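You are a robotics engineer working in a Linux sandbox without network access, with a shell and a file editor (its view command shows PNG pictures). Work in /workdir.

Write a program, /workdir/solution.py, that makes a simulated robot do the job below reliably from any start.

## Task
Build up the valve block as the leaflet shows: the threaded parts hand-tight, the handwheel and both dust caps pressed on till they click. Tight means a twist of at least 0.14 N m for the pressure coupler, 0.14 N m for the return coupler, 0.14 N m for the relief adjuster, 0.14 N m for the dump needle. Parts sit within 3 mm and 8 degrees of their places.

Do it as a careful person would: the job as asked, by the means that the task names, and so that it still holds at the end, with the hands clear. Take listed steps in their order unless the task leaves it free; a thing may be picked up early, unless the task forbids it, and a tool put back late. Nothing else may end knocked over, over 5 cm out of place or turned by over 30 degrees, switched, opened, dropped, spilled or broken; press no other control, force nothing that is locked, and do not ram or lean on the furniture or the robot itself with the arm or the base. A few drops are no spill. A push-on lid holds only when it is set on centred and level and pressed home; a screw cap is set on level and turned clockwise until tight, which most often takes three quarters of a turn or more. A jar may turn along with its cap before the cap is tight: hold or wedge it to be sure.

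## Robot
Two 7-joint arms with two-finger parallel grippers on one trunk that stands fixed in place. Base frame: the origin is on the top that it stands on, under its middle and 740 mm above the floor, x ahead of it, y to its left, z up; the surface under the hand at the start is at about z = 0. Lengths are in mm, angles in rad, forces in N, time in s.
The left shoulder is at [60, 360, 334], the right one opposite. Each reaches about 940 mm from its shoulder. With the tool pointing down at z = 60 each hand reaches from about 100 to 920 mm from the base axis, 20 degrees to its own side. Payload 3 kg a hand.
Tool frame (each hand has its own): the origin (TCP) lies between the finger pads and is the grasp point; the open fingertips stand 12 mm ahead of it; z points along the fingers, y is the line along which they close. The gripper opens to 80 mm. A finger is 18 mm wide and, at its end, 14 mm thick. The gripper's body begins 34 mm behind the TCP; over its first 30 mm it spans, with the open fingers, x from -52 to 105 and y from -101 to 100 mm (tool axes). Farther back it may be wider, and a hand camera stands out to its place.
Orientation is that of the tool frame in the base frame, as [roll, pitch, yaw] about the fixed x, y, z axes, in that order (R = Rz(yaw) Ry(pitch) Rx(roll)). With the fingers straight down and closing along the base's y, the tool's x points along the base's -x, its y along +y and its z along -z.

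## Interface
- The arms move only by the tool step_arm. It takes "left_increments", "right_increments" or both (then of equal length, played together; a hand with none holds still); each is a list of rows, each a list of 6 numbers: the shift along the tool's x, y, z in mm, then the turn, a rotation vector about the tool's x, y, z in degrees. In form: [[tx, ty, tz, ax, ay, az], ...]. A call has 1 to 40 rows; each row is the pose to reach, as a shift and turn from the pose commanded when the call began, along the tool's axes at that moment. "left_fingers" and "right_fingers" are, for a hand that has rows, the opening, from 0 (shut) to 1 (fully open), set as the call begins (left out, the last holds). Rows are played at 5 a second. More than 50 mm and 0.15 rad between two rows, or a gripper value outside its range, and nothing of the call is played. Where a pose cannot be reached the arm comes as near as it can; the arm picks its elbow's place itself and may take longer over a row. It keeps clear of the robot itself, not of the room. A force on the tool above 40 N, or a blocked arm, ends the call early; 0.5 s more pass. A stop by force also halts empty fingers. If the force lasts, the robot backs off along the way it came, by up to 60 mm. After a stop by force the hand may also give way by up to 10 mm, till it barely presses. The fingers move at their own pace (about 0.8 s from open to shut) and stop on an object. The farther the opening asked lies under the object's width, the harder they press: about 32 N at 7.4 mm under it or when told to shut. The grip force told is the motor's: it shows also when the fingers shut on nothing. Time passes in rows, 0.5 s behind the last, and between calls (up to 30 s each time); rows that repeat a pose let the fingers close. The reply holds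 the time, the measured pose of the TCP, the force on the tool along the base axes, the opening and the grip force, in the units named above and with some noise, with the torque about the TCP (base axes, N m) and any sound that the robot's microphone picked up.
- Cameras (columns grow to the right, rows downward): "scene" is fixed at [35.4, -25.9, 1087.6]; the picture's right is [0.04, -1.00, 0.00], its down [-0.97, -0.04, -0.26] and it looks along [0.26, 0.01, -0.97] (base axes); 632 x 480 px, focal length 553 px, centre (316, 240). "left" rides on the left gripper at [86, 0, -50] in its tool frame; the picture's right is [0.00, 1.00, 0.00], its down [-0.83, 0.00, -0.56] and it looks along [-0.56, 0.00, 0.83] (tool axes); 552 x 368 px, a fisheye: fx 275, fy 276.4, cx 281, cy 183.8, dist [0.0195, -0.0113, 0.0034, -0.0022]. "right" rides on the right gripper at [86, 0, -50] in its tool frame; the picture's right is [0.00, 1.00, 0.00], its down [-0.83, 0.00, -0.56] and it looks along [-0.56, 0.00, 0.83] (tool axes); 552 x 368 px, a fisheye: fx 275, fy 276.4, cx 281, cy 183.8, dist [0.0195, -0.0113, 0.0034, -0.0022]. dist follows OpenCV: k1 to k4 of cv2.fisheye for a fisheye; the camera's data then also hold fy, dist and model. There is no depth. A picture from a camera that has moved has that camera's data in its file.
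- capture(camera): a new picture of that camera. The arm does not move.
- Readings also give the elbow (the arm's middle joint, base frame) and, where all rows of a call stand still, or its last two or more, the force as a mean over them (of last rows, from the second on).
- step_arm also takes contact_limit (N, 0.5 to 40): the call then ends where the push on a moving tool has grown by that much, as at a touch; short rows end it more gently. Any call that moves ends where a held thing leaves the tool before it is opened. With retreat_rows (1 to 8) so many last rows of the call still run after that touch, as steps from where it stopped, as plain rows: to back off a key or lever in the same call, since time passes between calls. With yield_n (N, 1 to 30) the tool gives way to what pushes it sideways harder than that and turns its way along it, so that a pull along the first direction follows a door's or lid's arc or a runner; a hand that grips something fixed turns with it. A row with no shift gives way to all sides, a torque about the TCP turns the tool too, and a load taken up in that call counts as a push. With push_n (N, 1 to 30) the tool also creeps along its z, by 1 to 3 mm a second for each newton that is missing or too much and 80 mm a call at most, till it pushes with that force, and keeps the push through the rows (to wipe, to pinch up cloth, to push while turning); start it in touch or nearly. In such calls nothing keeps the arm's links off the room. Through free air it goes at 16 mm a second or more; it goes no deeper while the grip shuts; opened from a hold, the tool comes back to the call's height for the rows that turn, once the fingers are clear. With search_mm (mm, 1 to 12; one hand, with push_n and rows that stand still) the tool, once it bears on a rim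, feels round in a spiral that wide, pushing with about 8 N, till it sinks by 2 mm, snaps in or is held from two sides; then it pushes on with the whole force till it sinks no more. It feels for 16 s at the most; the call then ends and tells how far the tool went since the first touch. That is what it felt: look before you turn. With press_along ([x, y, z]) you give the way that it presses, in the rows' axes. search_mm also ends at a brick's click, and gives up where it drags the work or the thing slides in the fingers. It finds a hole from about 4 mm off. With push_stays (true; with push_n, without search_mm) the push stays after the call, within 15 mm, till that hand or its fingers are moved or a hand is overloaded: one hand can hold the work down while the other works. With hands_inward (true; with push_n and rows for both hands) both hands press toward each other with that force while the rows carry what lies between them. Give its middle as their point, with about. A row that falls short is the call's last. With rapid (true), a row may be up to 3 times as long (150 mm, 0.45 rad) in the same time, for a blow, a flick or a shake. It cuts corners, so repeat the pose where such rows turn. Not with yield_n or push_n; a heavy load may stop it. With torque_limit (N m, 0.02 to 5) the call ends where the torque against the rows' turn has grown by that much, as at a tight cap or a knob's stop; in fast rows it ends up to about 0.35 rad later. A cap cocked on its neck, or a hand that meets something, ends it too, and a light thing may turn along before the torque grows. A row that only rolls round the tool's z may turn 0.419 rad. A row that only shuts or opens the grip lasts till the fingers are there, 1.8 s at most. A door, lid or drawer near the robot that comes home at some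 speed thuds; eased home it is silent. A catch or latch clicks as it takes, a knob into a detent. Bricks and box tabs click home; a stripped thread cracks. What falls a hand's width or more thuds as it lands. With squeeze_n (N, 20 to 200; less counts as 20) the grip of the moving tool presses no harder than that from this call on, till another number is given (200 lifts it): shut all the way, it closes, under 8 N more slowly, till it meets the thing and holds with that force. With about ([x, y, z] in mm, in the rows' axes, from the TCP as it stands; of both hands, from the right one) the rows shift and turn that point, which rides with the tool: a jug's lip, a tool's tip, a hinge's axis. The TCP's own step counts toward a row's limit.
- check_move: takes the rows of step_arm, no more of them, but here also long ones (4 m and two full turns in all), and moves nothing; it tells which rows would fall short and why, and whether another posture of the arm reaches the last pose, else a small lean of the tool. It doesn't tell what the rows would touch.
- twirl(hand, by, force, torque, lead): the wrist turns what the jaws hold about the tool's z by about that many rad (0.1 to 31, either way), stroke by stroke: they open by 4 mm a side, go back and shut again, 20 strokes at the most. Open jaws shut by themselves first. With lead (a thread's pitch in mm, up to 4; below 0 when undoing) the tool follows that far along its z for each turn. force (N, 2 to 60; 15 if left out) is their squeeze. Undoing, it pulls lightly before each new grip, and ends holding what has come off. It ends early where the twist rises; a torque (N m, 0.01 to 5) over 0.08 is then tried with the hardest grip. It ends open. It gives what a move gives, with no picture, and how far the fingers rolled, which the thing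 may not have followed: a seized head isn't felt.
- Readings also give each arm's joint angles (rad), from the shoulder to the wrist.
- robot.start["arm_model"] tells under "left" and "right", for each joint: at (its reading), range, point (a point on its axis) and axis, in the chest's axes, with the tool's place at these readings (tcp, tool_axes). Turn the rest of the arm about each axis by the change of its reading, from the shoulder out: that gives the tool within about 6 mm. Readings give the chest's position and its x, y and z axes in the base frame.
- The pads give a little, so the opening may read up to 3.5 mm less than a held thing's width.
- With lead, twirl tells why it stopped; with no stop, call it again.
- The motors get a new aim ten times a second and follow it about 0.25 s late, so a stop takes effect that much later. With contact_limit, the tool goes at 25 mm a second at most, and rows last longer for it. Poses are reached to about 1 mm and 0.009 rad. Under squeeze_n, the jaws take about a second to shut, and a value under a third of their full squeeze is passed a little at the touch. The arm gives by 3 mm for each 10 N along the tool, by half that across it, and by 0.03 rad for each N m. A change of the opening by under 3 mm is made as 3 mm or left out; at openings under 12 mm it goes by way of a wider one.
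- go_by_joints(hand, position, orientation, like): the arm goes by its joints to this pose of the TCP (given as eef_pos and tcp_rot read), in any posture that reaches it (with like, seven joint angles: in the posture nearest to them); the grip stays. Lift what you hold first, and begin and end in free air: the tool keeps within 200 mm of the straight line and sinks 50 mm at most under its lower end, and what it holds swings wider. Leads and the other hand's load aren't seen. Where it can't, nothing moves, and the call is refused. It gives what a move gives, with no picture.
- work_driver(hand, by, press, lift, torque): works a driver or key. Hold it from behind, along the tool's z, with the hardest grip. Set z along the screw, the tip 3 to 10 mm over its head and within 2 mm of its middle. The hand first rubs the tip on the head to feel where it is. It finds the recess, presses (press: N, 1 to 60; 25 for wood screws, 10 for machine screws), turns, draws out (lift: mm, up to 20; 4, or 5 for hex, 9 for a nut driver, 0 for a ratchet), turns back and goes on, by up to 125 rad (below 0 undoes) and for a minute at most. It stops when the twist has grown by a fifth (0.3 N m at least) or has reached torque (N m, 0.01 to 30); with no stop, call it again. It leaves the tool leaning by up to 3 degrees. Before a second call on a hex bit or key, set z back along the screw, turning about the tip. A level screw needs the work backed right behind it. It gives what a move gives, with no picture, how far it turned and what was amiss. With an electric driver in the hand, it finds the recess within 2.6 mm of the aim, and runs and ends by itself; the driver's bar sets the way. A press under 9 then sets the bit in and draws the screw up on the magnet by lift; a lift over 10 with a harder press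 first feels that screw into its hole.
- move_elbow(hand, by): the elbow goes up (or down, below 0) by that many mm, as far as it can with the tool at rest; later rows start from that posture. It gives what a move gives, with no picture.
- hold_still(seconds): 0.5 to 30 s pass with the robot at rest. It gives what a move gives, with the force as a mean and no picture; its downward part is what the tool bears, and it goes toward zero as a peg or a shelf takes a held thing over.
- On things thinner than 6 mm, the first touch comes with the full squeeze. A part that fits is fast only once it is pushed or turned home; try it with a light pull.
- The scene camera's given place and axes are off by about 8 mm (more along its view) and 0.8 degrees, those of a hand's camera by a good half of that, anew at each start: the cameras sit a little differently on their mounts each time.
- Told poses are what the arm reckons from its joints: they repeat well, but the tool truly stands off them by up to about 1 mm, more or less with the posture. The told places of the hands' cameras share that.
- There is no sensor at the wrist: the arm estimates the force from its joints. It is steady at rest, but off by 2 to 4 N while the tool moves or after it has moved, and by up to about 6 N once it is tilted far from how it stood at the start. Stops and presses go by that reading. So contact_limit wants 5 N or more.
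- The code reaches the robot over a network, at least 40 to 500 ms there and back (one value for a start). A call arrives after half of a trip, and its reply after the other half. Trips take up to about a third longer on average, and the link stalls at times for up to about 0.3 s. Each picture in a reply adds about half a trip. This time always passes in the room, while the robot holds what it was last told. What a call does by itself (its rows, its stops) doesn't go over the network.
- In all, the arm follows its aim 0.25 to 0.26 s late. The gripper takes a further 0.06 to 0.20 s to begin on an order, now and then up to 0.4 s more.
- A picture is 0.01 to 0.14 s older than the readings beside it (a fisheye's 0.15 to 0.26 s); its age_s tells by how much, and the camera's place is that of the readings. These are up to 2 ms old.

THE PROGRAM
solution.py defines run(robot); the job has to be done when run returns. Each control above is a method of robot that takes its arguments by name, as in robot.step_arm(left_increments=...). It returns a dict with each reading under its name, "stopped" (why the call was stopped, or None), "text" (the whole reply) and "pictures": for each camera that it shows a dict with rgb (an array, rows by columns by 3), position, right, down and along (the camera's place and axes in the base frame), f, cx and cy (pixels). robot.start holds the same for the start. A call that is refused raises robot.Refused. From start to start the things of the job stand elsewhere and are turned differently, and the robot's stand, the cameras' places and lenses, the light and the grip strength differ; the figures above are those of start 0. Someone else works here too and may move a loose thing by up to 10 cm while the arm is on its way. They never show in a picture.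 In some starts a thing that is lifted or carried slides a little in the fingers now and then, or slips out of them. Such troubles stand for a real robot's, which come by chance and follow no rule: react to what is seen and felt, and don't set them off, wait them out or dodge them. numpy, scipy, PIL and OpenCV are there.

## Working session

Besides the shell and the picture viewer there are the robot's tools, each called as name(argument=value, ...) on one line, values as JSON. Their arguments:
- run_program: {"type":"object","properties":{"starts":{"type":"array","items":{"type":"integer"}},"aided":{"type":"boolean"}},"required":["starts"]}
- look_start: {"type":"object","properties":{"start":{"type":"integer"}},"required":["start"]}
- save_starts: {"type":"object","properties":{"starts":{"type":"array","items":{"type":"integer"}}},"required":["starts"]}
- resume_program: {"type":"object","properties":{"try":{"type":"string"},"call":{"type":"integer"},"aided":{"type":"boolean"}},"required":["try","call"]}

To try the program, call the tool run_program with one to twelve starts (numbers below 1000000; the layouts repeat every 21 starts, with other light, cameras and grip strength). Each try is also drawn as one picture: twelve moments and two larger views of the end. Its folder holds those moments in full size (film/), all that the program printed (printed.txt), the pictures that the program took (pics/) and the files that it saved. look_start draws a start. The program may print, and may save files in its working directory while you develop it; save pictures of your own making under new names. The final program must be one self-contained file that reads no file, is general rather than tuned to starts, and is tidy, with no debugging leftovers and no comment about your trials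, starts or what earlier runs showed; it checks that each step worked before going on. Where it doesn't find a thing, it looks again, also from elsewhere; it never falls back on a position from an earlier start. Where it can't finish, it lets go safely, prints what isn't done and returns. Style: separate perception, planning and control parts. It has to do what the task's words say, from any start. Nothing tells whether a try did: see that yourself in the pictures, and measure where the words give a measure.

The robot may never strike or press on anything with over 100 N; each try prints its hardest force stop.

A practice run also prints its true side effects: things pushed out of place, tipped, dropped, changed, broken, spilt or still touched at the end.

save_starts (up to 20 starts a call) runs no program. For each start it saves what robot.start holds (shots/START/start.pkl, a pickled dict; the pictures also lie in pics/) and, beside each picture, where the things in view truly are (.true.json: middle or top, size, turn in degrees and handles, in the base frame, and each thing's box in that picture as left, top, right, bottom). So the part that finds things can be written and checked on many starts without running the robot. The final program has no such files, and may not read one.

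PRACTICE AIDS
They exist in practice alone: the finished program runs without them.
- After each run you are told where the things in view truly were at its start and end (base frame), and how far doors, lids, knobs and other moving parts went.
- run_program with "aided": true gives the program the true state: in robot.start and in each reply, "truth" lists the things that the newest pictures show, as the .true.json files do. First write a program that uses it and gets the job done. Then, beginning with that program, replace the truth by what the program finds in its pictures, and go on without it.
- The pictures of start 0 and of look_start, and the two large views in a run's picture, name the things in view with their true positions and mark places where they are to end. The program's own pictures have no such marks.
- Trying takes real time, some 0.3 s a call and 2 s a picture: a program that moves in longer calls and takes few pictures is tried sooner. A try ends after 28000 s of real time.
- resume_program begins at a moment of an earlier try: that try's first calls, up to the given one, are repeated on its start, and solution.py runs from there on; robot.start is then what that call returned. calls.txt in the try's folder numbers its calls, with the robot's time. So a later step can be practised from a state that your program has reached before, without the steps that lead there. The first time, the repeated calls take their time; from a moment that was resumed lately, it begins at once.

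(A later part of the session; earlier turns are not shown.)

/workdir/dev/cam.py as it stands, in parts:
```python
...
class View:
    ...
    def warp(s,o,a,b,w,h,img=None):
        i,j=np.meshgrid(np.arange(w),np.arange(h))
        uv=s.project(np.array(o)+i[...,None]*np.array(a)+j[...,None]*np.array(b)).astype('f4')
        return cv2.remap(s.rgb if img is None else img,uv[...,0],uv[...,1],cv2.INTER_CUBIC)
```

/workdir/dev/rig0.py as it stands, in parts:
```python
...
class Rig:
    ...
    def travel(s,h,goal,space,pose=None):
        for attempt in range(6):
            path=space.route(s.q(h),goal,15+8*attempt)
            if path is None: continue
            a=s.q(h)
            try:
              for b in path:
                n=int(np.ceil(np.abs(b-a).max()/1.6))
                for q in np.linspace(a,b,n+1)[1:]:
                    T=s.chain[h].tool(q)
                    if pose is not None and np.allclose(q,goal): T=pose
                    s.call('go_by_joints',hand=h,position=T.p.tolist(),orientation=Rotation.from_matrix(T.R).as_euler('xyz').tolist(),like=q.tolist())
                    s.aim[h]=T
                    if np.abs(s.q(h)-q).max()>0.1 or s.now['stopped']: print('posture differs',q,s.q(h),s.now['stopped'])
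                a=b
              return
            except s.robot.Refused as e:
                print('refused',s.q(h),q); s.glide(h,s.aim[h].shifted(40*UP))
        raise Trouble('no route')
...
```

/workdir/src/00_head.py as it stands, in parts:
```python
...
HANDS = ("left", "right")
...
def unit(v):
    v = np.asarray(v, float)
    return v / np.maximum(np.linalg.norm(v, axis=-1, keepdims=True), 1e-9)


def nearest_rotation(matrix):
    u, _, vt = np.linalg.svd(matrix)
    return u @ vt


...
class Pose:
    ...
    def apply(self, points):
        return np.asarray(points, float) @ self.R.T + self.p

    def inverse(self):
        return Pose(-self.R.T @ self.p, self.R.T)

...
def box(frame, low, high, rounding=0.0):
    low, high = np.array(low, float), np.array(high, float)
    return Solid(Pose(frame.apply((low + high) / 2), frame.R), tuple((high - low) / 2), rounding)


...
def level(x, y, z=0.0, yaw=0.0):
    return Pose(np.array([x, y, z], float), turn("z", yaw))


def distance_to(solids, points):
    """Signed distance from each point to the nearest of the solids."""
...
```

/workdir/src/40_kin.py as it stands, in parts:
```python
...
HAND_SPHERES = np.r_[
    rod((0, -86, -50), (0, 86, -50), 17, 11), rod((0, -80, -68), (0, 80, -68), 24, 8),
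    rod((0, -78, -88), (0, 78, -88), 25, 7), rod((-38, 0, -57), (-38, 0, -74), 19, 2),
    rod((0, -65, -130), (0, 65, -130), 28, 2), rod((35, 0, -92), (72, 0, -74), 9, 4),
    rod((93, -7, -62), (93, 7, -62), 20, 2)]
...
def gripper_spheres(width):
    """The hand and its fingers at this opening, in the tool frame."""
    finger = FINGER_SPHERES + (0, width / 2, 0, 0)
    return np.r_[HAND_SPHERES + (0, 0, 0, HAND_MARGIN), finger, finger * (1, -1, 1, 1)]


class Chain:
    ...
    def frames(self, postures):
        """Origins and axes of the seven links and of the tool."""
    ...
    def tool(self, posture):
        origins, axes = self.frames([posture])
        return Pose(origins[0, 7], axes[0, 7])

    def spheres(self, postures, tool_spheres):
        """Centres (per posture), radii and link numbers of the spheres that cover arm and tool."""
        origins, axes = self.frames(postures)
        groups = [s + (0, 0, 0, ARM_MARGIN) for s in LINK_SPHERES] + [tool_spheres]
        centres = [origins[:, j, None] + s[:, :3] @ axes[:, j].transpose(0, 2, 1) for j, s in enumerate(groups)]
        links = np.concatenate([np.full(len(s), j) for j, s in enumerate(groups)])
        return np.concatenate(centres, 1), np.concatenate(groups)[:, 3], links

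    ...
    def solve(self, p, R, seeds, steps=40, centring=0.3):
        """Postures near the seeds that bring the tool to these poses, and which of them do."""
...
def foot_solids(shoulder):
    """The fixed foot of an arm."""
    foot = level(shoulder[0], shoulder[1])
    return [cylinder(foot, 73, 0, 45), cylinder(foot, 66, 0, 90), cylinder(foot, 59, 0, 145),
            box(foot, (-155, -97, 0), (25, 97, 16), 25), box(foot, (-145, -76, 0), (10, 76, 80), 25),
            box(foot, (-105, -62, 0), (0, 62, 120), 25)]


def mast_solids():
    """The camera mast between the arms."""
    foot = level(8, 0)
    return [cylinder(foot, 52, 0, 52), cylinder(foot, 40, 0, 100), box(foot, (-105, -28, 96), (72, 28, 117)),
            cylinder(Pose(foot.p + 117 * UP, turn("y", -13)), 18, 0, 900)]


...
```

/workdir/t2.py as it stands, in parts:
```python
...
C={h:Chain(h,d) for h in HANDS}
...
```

```bash
cd /workdir && cat > t4.py <<'E'
from t2 import *
import glob,re
seen=[]
def desc(h,q):
    ch=C[h]; c,r,l=ch.spheres([q],gripper_spheres(80)); c=c[0]; r=r-np.where(l<7,8,3)
    o,a=ch.frames([q]); f=lambda x:np.array(x).round().astype(int)
    d=distance_to(foot_solids(ch.shoulder),c)-r; m=distance_to(mast_solids(),c)-r
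    D=np.linalg.norm(c[:,None]-c,axis=2)-r[:,None]-r
    return f"{h[0]} tcp {f(o[0,7])} wrist {f(o[0,5])} elbow {f(o[0,3])} foot {f([d[l==k].min() for k in (4,5,6,7)])} l1 {f([D[l==k][:,l==0].min() for k in (4,5,6,7)])} l2 {f([D[l==k][:,l==1].min() for k in (4,5,6,7)])} mast {f(m.min())}"
if __name__=='__main__':
  for p in sorted(glob.glob('runs/013*/printed.txt')):
    for line in open(p):
        if line.startswith('refused'):
            q=np.array(re.findall(r'\[([^]]*)\]',line)[1].split(),float)
            if any(np.abs(q-s).max()<0.15 for s in seen): continue
            seen.append(q); print(q,desc('right',q))
  acc=[]
  for p in sorted(glob.glob('runs/013*/shots.pkl')):
    for s in pickle.load(open(p,'rb')):
        h=s['hand']; q=np.array(s['now'][h+'_joint angles'])
        if q[3]>2.8: acc.append((q[3],q,desc(h,q)))
  print()
  for a in sorted(acc,key=lambda a:-a[0])[:16]: print(a[1],a[2])
E
python t4.py
```

```text
[-0.71  0.66  1.51  2.87 -1.3   0.68 -3.48] r tcp [191 -73  93] wrist [ 227 -155  299] elbow [ 264 -427  580] foot [154 207 221 160] l1 [ 99 173 215 160] l2 [ -4  85 150 132] mast 36
[ 1.94 -0.34 -1.62  2.95 -1.11  0.39 -3.05] r tcp [ 293 -186   79] wrist [ 279 -271  287] elbow [ 176 -432  630] foot [131 177 196 167] l1 [-16  60 135 144] l2 [ 62 162 229 224] mast 172
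[ 1.73 -1.06 -1.66  2.86 -1.5   1.05  0.36] r tcp [ 336 -215   92] wrist [ 322 -304  298] elbow [ 186 -623  482] foot [153 209 218 155] l1 [ -6  88 149 156] l2 [ 72 191 244 241] mast 217
[-0.38  1.2   1.44  2.88 -0.9   1.54 -2.12] r tcp [  37 -199  109] wrist [ 139 -112  290] elbow [ 368 -395  438] foot [192 198 155  75] l1 [119 168 150  93] l2 [ 18  82 119 113] mast 43
[-0.45  1.16  1.57  2.89 -0.91  1.67 -2.28] r tcp [  75 -204  125] wrist [ 143 -114  320] elbow [ 357 -412  460] foot [208 213 158  85] l1 [115 172 149  92] l2 [ 19  78 105  93] mast 46
[-0.53  0.67  1.47  2.83 -1.28  0.7  -0.24] r tcp [160 -50  90] wrist [ 206 -124  298] elbow [ 277 -392  576] foot [162 216 233 174] l1 [111 186 228 176] l2 [  9  98 162 145] mast 43
[-0.72  0.53  1.5   2.94 -1.3   0.55 -0.85] r tcp [173 -96  81] wrist [ 213 -175  288] elbow [ 238 -407  604] foot [129 180 192 125] l1 [ 76 147 187 127] l2 [-26  63 131 110] mast 65
[-0.48  0.61  1.16  2.88 -1.49  0.08 -0.79] r tcp [135 -34 102] wrist [ 230 -178  247] elbow [ 280 -389  574] foot [104 165 205 152] l1 [ 74 150 196 152] l2 [ -4  90 129 125] mast 45
[-0.65  1.01  1.11  2.9  -1.3   0.18 -0.68] r tcp [122 -21 118] wrist [ 221 -196  218] elbow [ 333 -475  471] foot [104 136 206 165] l1 [ 72 128 199 161] l2 [ -8  86 138 126] mast 19
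[-0.83  1.11  1.28  2.83 -1.24  0.32 -0.78] r tcp [196   0 153] wrist [ 267 -190  252] elbow [ 317 -523  453] foot [150 184 253 205] l1 [105 169 240 201] l2 [ 11 101 162 144] mast 79
[-0.6   0.83  1.28  2.92 -1.35  0.25 -0.4 ] r tcp [105 -27 121] wrist [ 209 -175  254] elbow [ 310 -436  530] foot [116 159 211 170] l1 [ 72 140 200 166] l2 [-21  73 130 119] mast 25
[-0.89  1.1   1.47  2.98 -0.98  0.64 -0.4 ] r tcp [103 -54 151] wrist [ 213 -192  291] elbow [ 304 -530  470] foot [166 173 215 155] l1 [ 84 135 199 155] l2 [-15  51 128 113] mast 55
[-0.73  1.23  1.54  2.92 -0.96  1.75 -2.32] r tcp [ 111 -231  122] wrist [ 198 -152  313] elbow [ 338 -498  437] foot [197 197 141  70] l1 [103 160 133  75] l2 [ 5 69 96 87] mast 88

[ 0.01  0.16  1.15  2.97 -0.05  0.87 -2.93] r tcp [  86 -213   62] wrist [ 143 -151  271] elbow [ 144 -284  640] foot [163 158 135  60] l1 [134 130 135  88] l2 [ 56  62 139 140] mast 56
[ 1.97  0.01 -0.95  2.97 -0.02  0.93 -3.16] r tcp [ 142 -236   74] wrist [ 181 -166  284] elbow [ 102 -287  649] foot [170 169 138  75] l1 [ 85  72 135  86] l2 [ 76 151 208 191] mast 93
[-0.01 -0.27  1.26  2.97  0.98  0.08 -0.23] r tcp [274 -90 131] wrist [ 143 -142  306] elbow [   2 -281  645] foot [215 187 230 167] l1 [168 142 212 167] l2 [ 76  59 145 172] mast 96
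[-0.35 -0.63  1.3   2.96  1.09  0.69  0.27] r tcp [ 297 -183  125] wrist [ 210 -176  332] elbow [ -71 -228  602] foot [234 208 216 156] l1 [170 151 200 153] l2 [ 77  60 137 124] mast 123
[ 0.07 -0.04  0.05  2.95  0.02  0.23 -2.77] l tcp [383 320  90] wrist [295 330 298] elbow [129 350 653] foot [185 185 231 212] l1 [135 131 220 213] l2 [ 79 135 233 238] mast 224
[ 0.09 -0.04  0.34  2.95  0.06  0.23 -2.77] r tcp [ 359 -229   90] wrist [ 277 -261  297] elbow [ 123 -327  653] foot [189 186 233 214] l1 [145 138 224 215] l2 [ 79 120 217 238] mast 224
[ 2.63  0.47 -1.73  2.95  1.08  0.53 -0.92] r tcp [ 309 -193  104] wrist [ 221 -182  311] elbow [ -15 -225  622] foot [223 196 211 130] l1 [ 96  62 140 129] l2 [ 79 163 229 210] mast 124
[-0.03 -0.35  0.19  2.95  0.13  0.55 -2.85] l tcp [384 320 166] wrist [296 323 373] elbow [ 27 343 658] foot [238 240 263 226] l1 [130 131 218 213] l2 [ 80 141 228 225] mast 227
[-0.09 -0.31  1.36  2.94  1.13  0.13 -0.35] r tcp [274 -90 130] wrist [ 142 -133  307] elbow [ -13 -273  640] foot [225 194 230 167] l1 [173 151 212 167] l2 [ 80  64 142 169] mast 99
[-0.23 -0.35  0.63  2.94  0.99  0.88  0.6 ] r tcp [ 308 -211  143] wrist [ 283 -267  359] elbow [  26 -302  653] foot [262 231 216 134] l1 [165 153 198 130] l2 [ 80 101 169 134] mast 200
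[ 0.15 -0.36  0.32  2.94  0.21  0.55 -2.88] r tcp [ 359 -229  166] wrist [ 274 -253  373] elbow [  18 -340  657] foot [247 241 263 227] l1 [153 146 227 218] l2 [ 80 123 210 217] mast 223
[-0.22 -0.35  0.62  2.94  0.99  0.88  0.6 ] r tcp [ 308 -210  144] wrist [ 283 -268  360] elbow [  25 -304  654] foot [263 232 217 134] l1 [165 153 198 131] l2 [ 80 102 170 135] mast 201
[ 0.95  0.02  0.01  2.94  0.15  0.94 -3.11] r tcp [ 138 -220   74] wrist [ 197 -166  284] elbow [ 112 -287  648] foot [183 176 147  77] l1 [142 131 147  97] l2 [ 80 136 196 181] mast 81
[ 0.12 -0.05 -0.57  2.94 -0.1   0.25  0.7 ] r tcp [ 361 -494   94] wrist [ 279 -464  301] elbow [ 118 -398  653] foot [188 190 236 176] l1 [118 106 204 177] l2 [ 81 154 250 243] mast 224
[ 2.82  0.9  -2.01  2.94  1.    1.   -0.88] r tcp [ 309 -193  179] wrist [ 222 -183  387] elbow [-130 -219  559] foot [273 252 248 157] l1 [104  74 140 105] l2 [ 81 164 220 171] mast 98
[-0.46 -0.98  1.46  2.93  1.33  1.02  0.14] r tcp [ 297 -183  125] wrist [ 211 -164  332] elbow [-136 -173  516] foot [244 216 217 156] l1 [176 162 201 153] l2 [ 82  67 132 118] mast 47
```

```bash
cd /workdir && cat > g1.py <<'E'
import pickle,sys,cv2,numpy as np
sys.path.insert(0,'dev'); from cam import *
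np.set_printoptions(precision=2,suppress=True,linewidth=200)
S=pickle.load(open('runs/013_start0/shots.pkl','rb'))
print([(i,s['hand'][0],s['tag']) for i,s in enumerate(S) if s['tag'] in('block','board','clamp','leaflet','mast','foot')])
def grid(v,c,z,hx,hy,k):
    im=v.warp([c[0]+hx,c[1]+hy,z],[0,-1/k,0],[-1/k,0,0],2*hy*k,2*hx*k)[...,::-1].copy()
    for y in range(-hy//20*20,hy,20): cv2.line(im,((hy-y)*k,0),((hy-y)*k,8),(0,255,255)); cv2.putText(im,str(y),((hy-y)*k-8,20),0,0.35,(0,255,255))
    for x in range(-hx//20*20,hx,20): cv2.line(im,(0,(hx-x)*k),(8,(hx-x)*k),(0,255,255)); cv2.putText(im,str(x),(10,(hx-x)*k+4),0,0.35,(0,255,255))
    return im
R=[s for s in S if s['hand']=='right']
B=[s for s in R if s['tag']=='block']; D=[s for s in R if s['tag']=='board']; K=[s for s in R if s['tag']=='clamp']
a=[grid(View(B[0]),(290,-80),60,75,100,4),grid(View(K[-1]),(290,-140),10,75,100,4),grid(View(D[0]),(290,155),20,75,100,4),grid(View(D[-1]),(290,-315),24,75,100,4)]
cv2.imwrite('v/a.png',np.vstack([np.hstack(a[:2]),np.hstack(a[2:])]))
E
python g1.py
```

```text
[(0, 'l', 'block'), (1, 'l', 'block'), (2, 'l', 'block'), (3, 'l', 'block'), (4, 'l', 'block'), (5, 'l', 'block'), (6, 'l', 'block'), (7, 'l', 'board'), (8, 'l', 'board'), (9, 'l', 'leaflet'), (10, 'l', 'leaflet'), (28, 'r', 'block'), (29, 'r', 'block'), (30, 'r', 'block'), (31, 'r', 'block'), (32, 'r', 'block'), (33, 'r', 'block'), (34, 'r', 'block'), (35, 'r', 'board'), (36, 'r', 'board'), (37, 'r', 'leaflet'), (38, 'r', 'leaflet')]Traceback (most recent call last):
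  File "/workdir/g1.py", line 13, in <module>
    a=[grid(View(B[0]),(290,-80),60,75,100,4),grid(View(K[-1]),(290,-140),10,75,100,4),grid(View(D[0]),(290,155),20,75,100,4),grid(View(D[-1]),(290,-315),24,75,100,4)]
                                                        ~^^^^
IndexError: list index out of range
```

View /workdir/v/a.png

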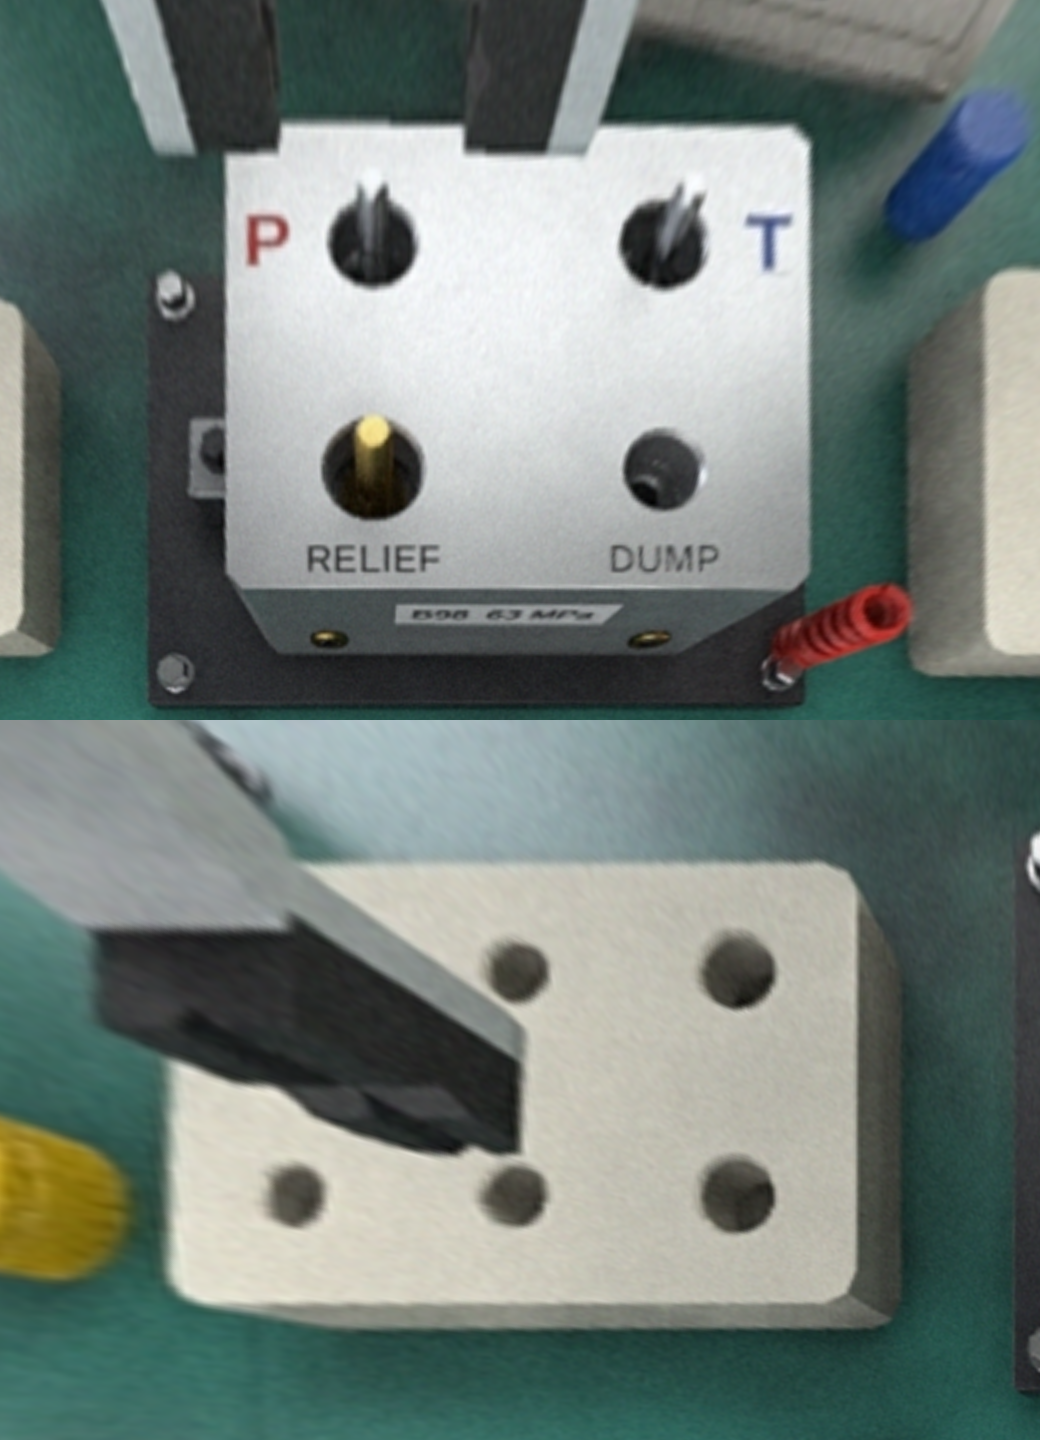

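```bash
cd /workdir && python - <<'E'
import pickle,glob,numpy as np,cv2
ims=[]
for p in sorted(glob.glob('runs/013*/shots.pkl')):
    S=pickle.load(open(p,'rb')); print(p,[(i,s['tag']) for i,s in enumerate(S) if s['tag'] in('clamp','mast','foot')])
    ims+=[(p[9:-10],i,s) for i,s in enumerate(S) if s['tag'] in('clamp','mast','foot') or (s['tag']=='leaflet' and 'start0' in p)]
out=[]
for p,i,s in ims[:12]:
    im=np.ascontiguousarray(s['rgb'][::-1,::-1,::-1]); cv2.putText(im,f"{p} {i} {s['tag']}",(5,15),0,0.5,(0,255,255),1); out.append(im)
while len(out)%3: out.append(out[0]*0)
cv2.imwrite('v/a.png',np.vstack([np.hstack(out[i:i+3]) for i in range(0,len(out),3)]))
A=np.array([[*d['left_eef_pos'],*d['right_eef_pos']] for d in (pickle.load(open(f'shots/{s}/start.pkl','rb')) for s in range(40))]); print(A.min(0),A.max(0))
E
```

```text
runs/013_start0/shots.pkl []
runs/013_start10/shots.pkl []
runs/013_start3/shots.pkl []
runs/013_start4/shots.pkl []
runs/013_start7/shots.pkl []
runs/013_start8/shots.pkl []
[ 405.1  -82.5  268.7   68.5 -779.5  266. ] [652.4 532.8 369.7 649.   88.  366.7]
```

View /workdir/v/a.png

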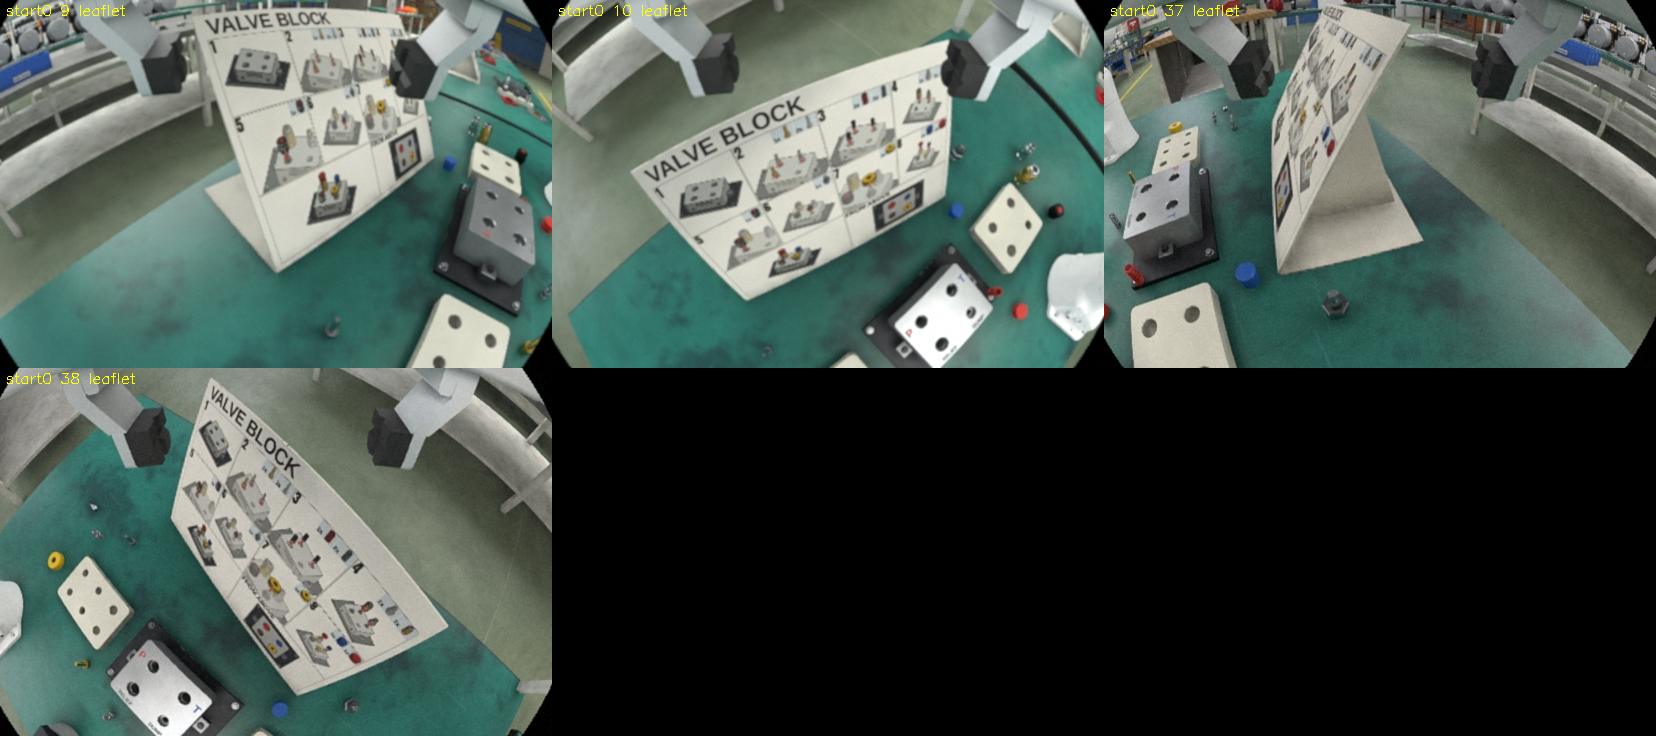

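```bash
cd /workdir && cat >> src/00_head.py <<'E'


def first_hit(solids, origin, rays):
    """How far each unit ray goes till it meets one of the solids, and which one it meets."""
    depth, which = np.full(rays.shape[:-1], np.inf), np.full(rays.shape[:-1], -1)
    for index, solid in enumerate(solids):
        start, way = (origin - solid.pose.p) @ solid.pose.R, rays @ solid.pose.R + 1e-12
        a, b = (-start - solid.half) / way, (-start + solid.half) / way
        enter, leave = np.minimum(a, b), np.maximum(a, b)
        enter = np.maximum(np.maximum(enter[..., 0], enter[..., 1]), enter[..., 2])
        leave = np.minimum(np.minimum(leave[..., 0], leave[..., 1]), leave[..., 2])
        if solid.rounding == solid.half[0]:
            flat = way[..., 0] ** 2 + way[..., 1] ** 2
            middle = -(way[..., :2] @ start[:2]) / flat
            chord = np.sqrt(np.maximum(middle ** 2 - (start[:2] @ start[:2] - solid.rounding ** 2) / flat, 0))
            enter, leave = np.maximum(enter, middle - chord), np.minimum(leave, middle + chord)
        met = (enter < leave) & (enter > 0) & (enter < depth)
        depth[met], which[met] = enter[met], index
    return depth, which
E
cat > src/20_view.py <<'E'


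# ======================================================================================
# Perception: pictures, and fitting outlines to their edges
# ======================================================================================

def sample(image, pixels):
    """The image's values at these places, which may lie between pixels; zero outside."""
    flat = np.ascontiguousarray(pixels, np.float32).reshape(1, -1, 2)
    pieces = [cv2.remap(image, flat[:, i:i + 30000], None, cv2.INTER_LINEAR)[0] for i in range(0, flat.shape[1], 30000)]
    return np.concatenate(pieces or [image[0, :0]]).reshape(pixels.shape[:-1] + image.shape[2:])


class View:
    """A picture with the camera that took it."""

    def __init__(self, name, picture):
        self.name = name
        axes = np.array([picture["right"], picture["down"], picture["along"]], float).T
        self.told = self.camera = Pose(np.array(picture["position"], float), nearest_rotation(axes))
        self.focal = np.array([picture["f"], picture.get("fy", picture["f"])])
        self.centre = np.array([picture["cx"], picture["cy"]])
        self.fisheye = list(picture["dist"])[::-1] + [1] if picture.get("model") == "fisheye" else None
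        self.rgb = cv2.GaussianBlur(np.asarray(picture["rgb"], np.float32), (0, 0), 0.8)
        self.slopes = [cv2.Sobel(self.rgb, -1, dx, 1 - dx, scale=1 / 8) for dx in (1, 0)]
        self.grain = max(float(np.median(np.linalg.norm(self.slopes[0][::3, ::3], axis=-1))), 0.8)
        self.open = cv2.erode((self.rgb.max(-1) > 2).astype(np.float32), np.ones((5, 5)), borderValue=0)

    def lens(self, points):
        """Pixels of points that are given in the camera's own frame."""
        if self.fisheye is None:
            return points[..., :2] / np.maximum(points[..., 2:], 1e-3) * self.focal + self.centre
        aside = np.maximum(np.hypot(points[..., 0], points[..., 1]), 1e-9)
        angle = np.arctan2(aside, points[..., 2])
        bent = angle * np.polyval(self.fisheye, np.minimum(angle, 1.3) ** 2)
        return points[..., :2] * (bent / aside)[..., None] * self.focal + self.centre

    def project(self, points):
        return self.lens((points - self.camera.p) @ self.camera.R)

    def rays(self, pixels):
        flat = (pixels - self.centre) / self.focal
        if self.fisheye is None:
            return unit(np.concatenate([flat, np.ones_like(flat[..., :1])], -1)) @ self.camera.R.T
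        angle = bent = np.maximum(np.linalg.norm(flat, axis=-1, keepdims=True), 1e-9)
        for _ in range(3):
            angle = bent / np.polyval(self.fisheye, np.minimum(angle, 1.3) ** 2)
        return np.concatenate([flat * np.sin(angle) / bent, np.cos(angle)], -1) @ self.camera.R.T

    def mask_spheres(self, centres, radii):
        """Leave out what these spheres hide."""
        distances = np.linalg.norm(centres - self.camera.p, axis=1)
        for pixel, distance, radius in zip(self.project(centres), distances, radii):
            if distance > radius and np.abs(pixel).max() < 5000:
                size = 1.08 * self.focal[0] * np.arcsin(radius / distance)
                cv2.circle(self.open, tuple(int(v) for v in pixel), int(size) + 2, 0, -1)

    def sees(self, points, solids=()):
        """Which points lie in the open part of the picture with none of the solids before them."""
        towards = points - self.camera.p
        free = first_hit(solids, self.camera.p, unit(towards))[0] > np.linalg.norm(towards, axis=-1) - 2
        return free & (sample(self.open, self.project(points)) > 0.9)

    def edge_across(self, pixels, normals):
        """Strength, in units of the grain, of the edges that run across these normals."""
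        dx, dy = (sample(slope, pixels) for slope in self.slopes)
        across = np.linalg.norm(dx * normals[..., :1] + dy * normals[..., 1:], axis=-1)
        along = np.linalg.norm(dy * normals[..., :1] - dx * normals[..., 1:], axis=-1)
        return np.maximum(across - along, 0) / self.grain

    def edges_near(self, pixels, normals, reach):
        """For each pixel the offset along its normal to the best edge, and a weight for it."""
        offsets = np.arange(-reach - 1, reach + 1.01, 0.5)
        strength = self.edge_across(pixels[:, None] + offsets[:, None] * normals[:, None], normals[:, None])
        before, here, after = strength[:, :-2], strength[:, 1:-1], strength[:, 2:]
        merit = np.sqrt(here) * ((here >= before) & (here > after)) * np.exp(-0.5 * (offsets[1:-1] / reach) ** 2)
        best = (np.arange(len(pixels)), merit.argmax(1))
        shift = 0.25 * (after - before)[best] / np.maximum((2 * here - before - after)[best], 1e-6)
        return offsets[1:-1][best[1]] + np.clip(shift, -0.25, 0.25), np.clip((merit[best] ** 2 - 1.5) / 5, 0, 1)


def ring(radius, z, x=0.0, y=0.0, step=2.5):
    """An outline is an array of points, each with its tangent. This one is a level circle."""
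    angles = np.linspace(0, 2 * np.pi, max(8, int(2 * np.pi * radius / step)), endpoint=False)
    c, s, zero = np.cos(angles), np.sin(angles), np.zeros_like(angles)
    return np.c_[x + radius * c, y + radius * s, zero + z, -s, c, zero]


def line(start, end, step=5.0):
    way = np.subtract(end, start)
    count = max(1, round(np.linalg.norm(way) / step))
    return np.c_[start + way * (np.arange(count)[:, None] + 0.5) / count, np.tile(unit(way), (count, 1))]


def rectangle(half_x, half_y, z, corner):
    """The straight sides of a level rectangle whose corners are cut."""
    return np.vstack([line((s * half_x, corner - half_y, z), (s * half_x, half_y - corner, z)) for s in (1, -1)]
                     + [line((corner - half_x, s * half_y, z), (half_x - corner, s * half_y, z)) for s in (1, -1)])


def trace(view, pose, outline):
    """Pixels and normals of an outline that stands at this pose in the camera's frame."""
    pixels = view.lens(pose.apply(outline[:, :3]))
    along = unit(view.lens(pose.apply(outline[:, :3] + 0.2 * outline[:, 3:])) - pixels)
    return pixels, along[:, ::-1] * (1, -1)


def align(views, outlines, place, guess, leeway, reaches):
    """Fit figures so that outlines fall on the edges of their views, one outline for each view.

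    place(figures) gives the outlines' poses in their cameras' frames, outlines(poses) what can be seen
    of them there. Returns the figures, and for each view the share of its outline that found an edge.
    """
    figures, leeway = np.array(guess, float), np.asarray(leeway, float)
    for reach in reaches:
        poses, pulls = place(figures), []
        for view, pose, outline in zip(views, poses, outlines(poses)):
            pixels, normals = trace(view, pose, outline)
            offsets, weights = view.edges_near(pixels, normals, reach)
            pulls.append((outline[:, :3], normals, pixels + normals * offsets[:, None], weights))

        def misses(trial):
            return np.concatenate([((view.lens(pose.apply(points)) - targets) * normals).sum(1)
                                   for view, pose, (points, normals, targets, _) in zip(views, place(trial), pulls)])

        miss, weights = misses(figures), np.concatenate([pull[3] for pull in pulls])
        slope = np.array([(misses(figures + 0.05 * step) - miss) / 0.05 for step in np.eye(len(figures))]).T
        change = np.zeros(len(figures))
        for _ in range(4):
            trust = weights / (1 + ((miss + slope @ change) / (0.35 * reach)) ** 2)
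            change = -np.linalg.solve(slope.T * trust @ slope + np.diag(leeway ** -2.0),
                                      slope.T * trust @ miss + (figures - guess) * leeway ** -2.0)
        figures = figures + change
    found = np.split(weights * (np.abs(miss + slope @ change) < 1), np.cumsum([len(pull[3]) for pull in pulls])[:-1])
    return figures, np.array([share.mean() if len(share) else 0.0 for share in found])


def nudged(figures):
    """A small motion, from three shifts and a rotation vector in degrees."""
    return Pose(np.array(figures[:3], float), cv2.Rodrigues(np.radians(np.array(figures[3:6], float)))[0])
E
cat > lib.py <<'E'
import pickle,time,sys,glob,json,os
for f in sorted(glob.glob('/workdir/src/[0-4]*.py')): exec(compile(open(f).read(),f,'exec'))
np.set_printoptions(precision=2,suppress=True,linewidth=200)
L=pickle.load(open('/workdir/layouts.pkl','rb'))
START=pickle.load(open('/workdir/shots/0/start.pkl','rb'))
def block_of(layout):
    b=[x for x in L[layout%21] if 'board' in x['name']][0]; return np.array(b['centre'][:2])+[0,235 if 'coup' in b['name'] else -235]
def toolpose(now,h): return Pose(np.array(now[h+'_eef_pos'],float),Rotation.from_euler('xyz',now[h+'_tcp_rot']).as_matrix())
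def oldview(s):
    v=View(s['hand'],s); v.tool=toolpose(s['now'],s['hand']); v.tag=s['tag']; v.truth=s['truth']; v.width=s['now'][s['hand']+'_width']; v.raw=s['rgb']
    g=gripper_spheres(v.width)[len(HAND_SPHERES):]; v.mask_spheres(v.tool.apply(g[:,:3]),g[:,3]+2)
    return v
def draw(v,items,k=2,box=None):
    im=cv2.resize(v.raw[...,::-1],None,fx=k,fy=k,interpolation=cv2.INTER_CUBIC)
    for pts,col in items:
        for u in (v.project(pts)+0.5)*k-0.5:
            if np.abs(u).max()<9000: cv2.circle(im,(int(round(u[0])),int(round(u[1]))),0 if k<3 else 1,col,-1)
    return im
def sheet(ims,cols,name='v/a.png'):
    H=max(i.shape[0] for i in ims); W=max(i.shape[1] for i in ims)
    ims=[cv2.copyMakeBorder(i,0,H-i.shape[0],0,W-i.shape[1],0) for i in ims]
    while len(ims)%cols: ims.append(ims[0]*0)
    cv2.imwrite(name,np.vstack([np.hstack(ims[i:i+cols]) for i in range(0,len(ims),cols)]))
E
cat > g2.py <<'E'
from lib import *
def shapes():
    blk=np.vstack([rectangle(57,72,60,6)]+[ring(r,60,x,y) for r,x,y in((11,28,36),(11,28,-36),(12.5,-28,36),(10.3,-28,-36))])
    pb=np.vstack([rectangle(55,85,20,10)]+[ring(r,20,x,y) for x in(28,-28) for r,y in((7.8,55),(7.8,0),(9.4,-55))])
    cb=np.vstack([rectangle(62,75,24,10)])
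    return blk,pb,cb
def calibrate(V,bc,shp):
    homes=[level(*bc),level(bc[0],bc[1]+235),level(bc[0],bc[1]-235)]
    sol=[box(homes[0],(-57,-72,0),(57,72,60))]
    pairs=[]
    for v in V:
        for k in range(3):
            o=shp[k][v.sees(homes[k].apply(shp[k][:,:3]),sol)]
            if len(o)>20: pairs.append((v,k,o))
    def place(f):
        m={h:nudged(f[6*i:6*i+6]).inverse() for i,h in enumerate(HANDS)}
        T=[homes[k]@level(f[12+3*k],f[13+3*k],0,f[14+3*k]) for k in range(3)]
        return [m[v.name]@v.told.inverse()@T[k] for v,k,o in pairs]
    f,sh=align([p[0] for p in pairs],lambda p:[p[2] for p in pairs],place,np.zeros(21),[5,5,5,.6,.6,.6]*2+[5,5,2]*3,(14,10,7,5,3,2,1.5,1.5))
    for v in V: i=HANDS.index(v.name); v.camera=v.told@nudged(f[6*i:6*i+6])
    return f,sh,[homes[k]@level(f[12+3*k],f[13+3*k],0,f[14+3*k]) for k in range(3)]
if __name__=='__main__':
  for st in (0,3,4,7,8,10):
    S=pickle.load(open(f'runs/013_start{st}/shots.pkl','rb')); V=[oldview(s) for s in S if s['tag'] in('block','board')]
    t=time.time(); f,sh,T=calibrate(V,block_of(st),shapes()); print(st,f,np.median(sh).round(2),round(time.time()-t,1))
    if st==0: sheet([draw(v,[(T[k].apply(shapes()[k][:,:3]),(0,0,255)) for k in range(3)]) [::-1,::-1] for v in (V[9],V[11],V[16],V[17])],2)
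E
python g2.py
```

```text
0 [ 7.06 -0.56  5.19 -0.01  0.15 -0.22 -0.56 -1.68  1.7  -0.11 -0.2  -0.11 -0.76  0.04 -0.   -1.03 -0.16  0.   -1.13  0.61  0.03] 0.88 0.6
3 [-5.81  1.31 -0.46  0.25  0.52 -0.22 -3.29 -0.23  4.74 -0.02  0.25 -0.32 -0.07 -0.27  0.1  -0.25 -0.41  0.   -0.01 -0.06  0.02] 0.93 0.5
4 [-0.52 -4.01 -5.08  0.57  0.35  0.13 -3.27  0.24  6.38  0.37 -0.1   0.14  0.44 -0.16  0.03  0.23 -0.5   0.03  0.22 -0.17  0.01] 0.87 0.6
7 [ 1.78  1.65 -7.6   0.14  0.15 -0.03  1.44  4.35 -6.44  0.31  0.01 -0.26  0.39 -0.48  0.03  0.28 -0.79  0.04  0.22 -0.23 -0.05] 0.95 0.5
8 [-1.74 -3.82  3.11  0.04 -0.13  0.13 -1.35 -2.43 -0.14 -0.12  0.19  0.04 -0.32 -0.08 -0.13 -0.27 -0.3  -0.03 -0.72  0.08 -0.09] 0.88 0.5
10 [ 3.36  5.52  8.24 -0.42 -0.19 -0.03  0.17 -2.3  -2.05  0.14 -0.05  0.32 -0.34  0.22  0.07 -0.57  0.36  0.01 -0.44  0.62  0.05] 0.88 0.5
```

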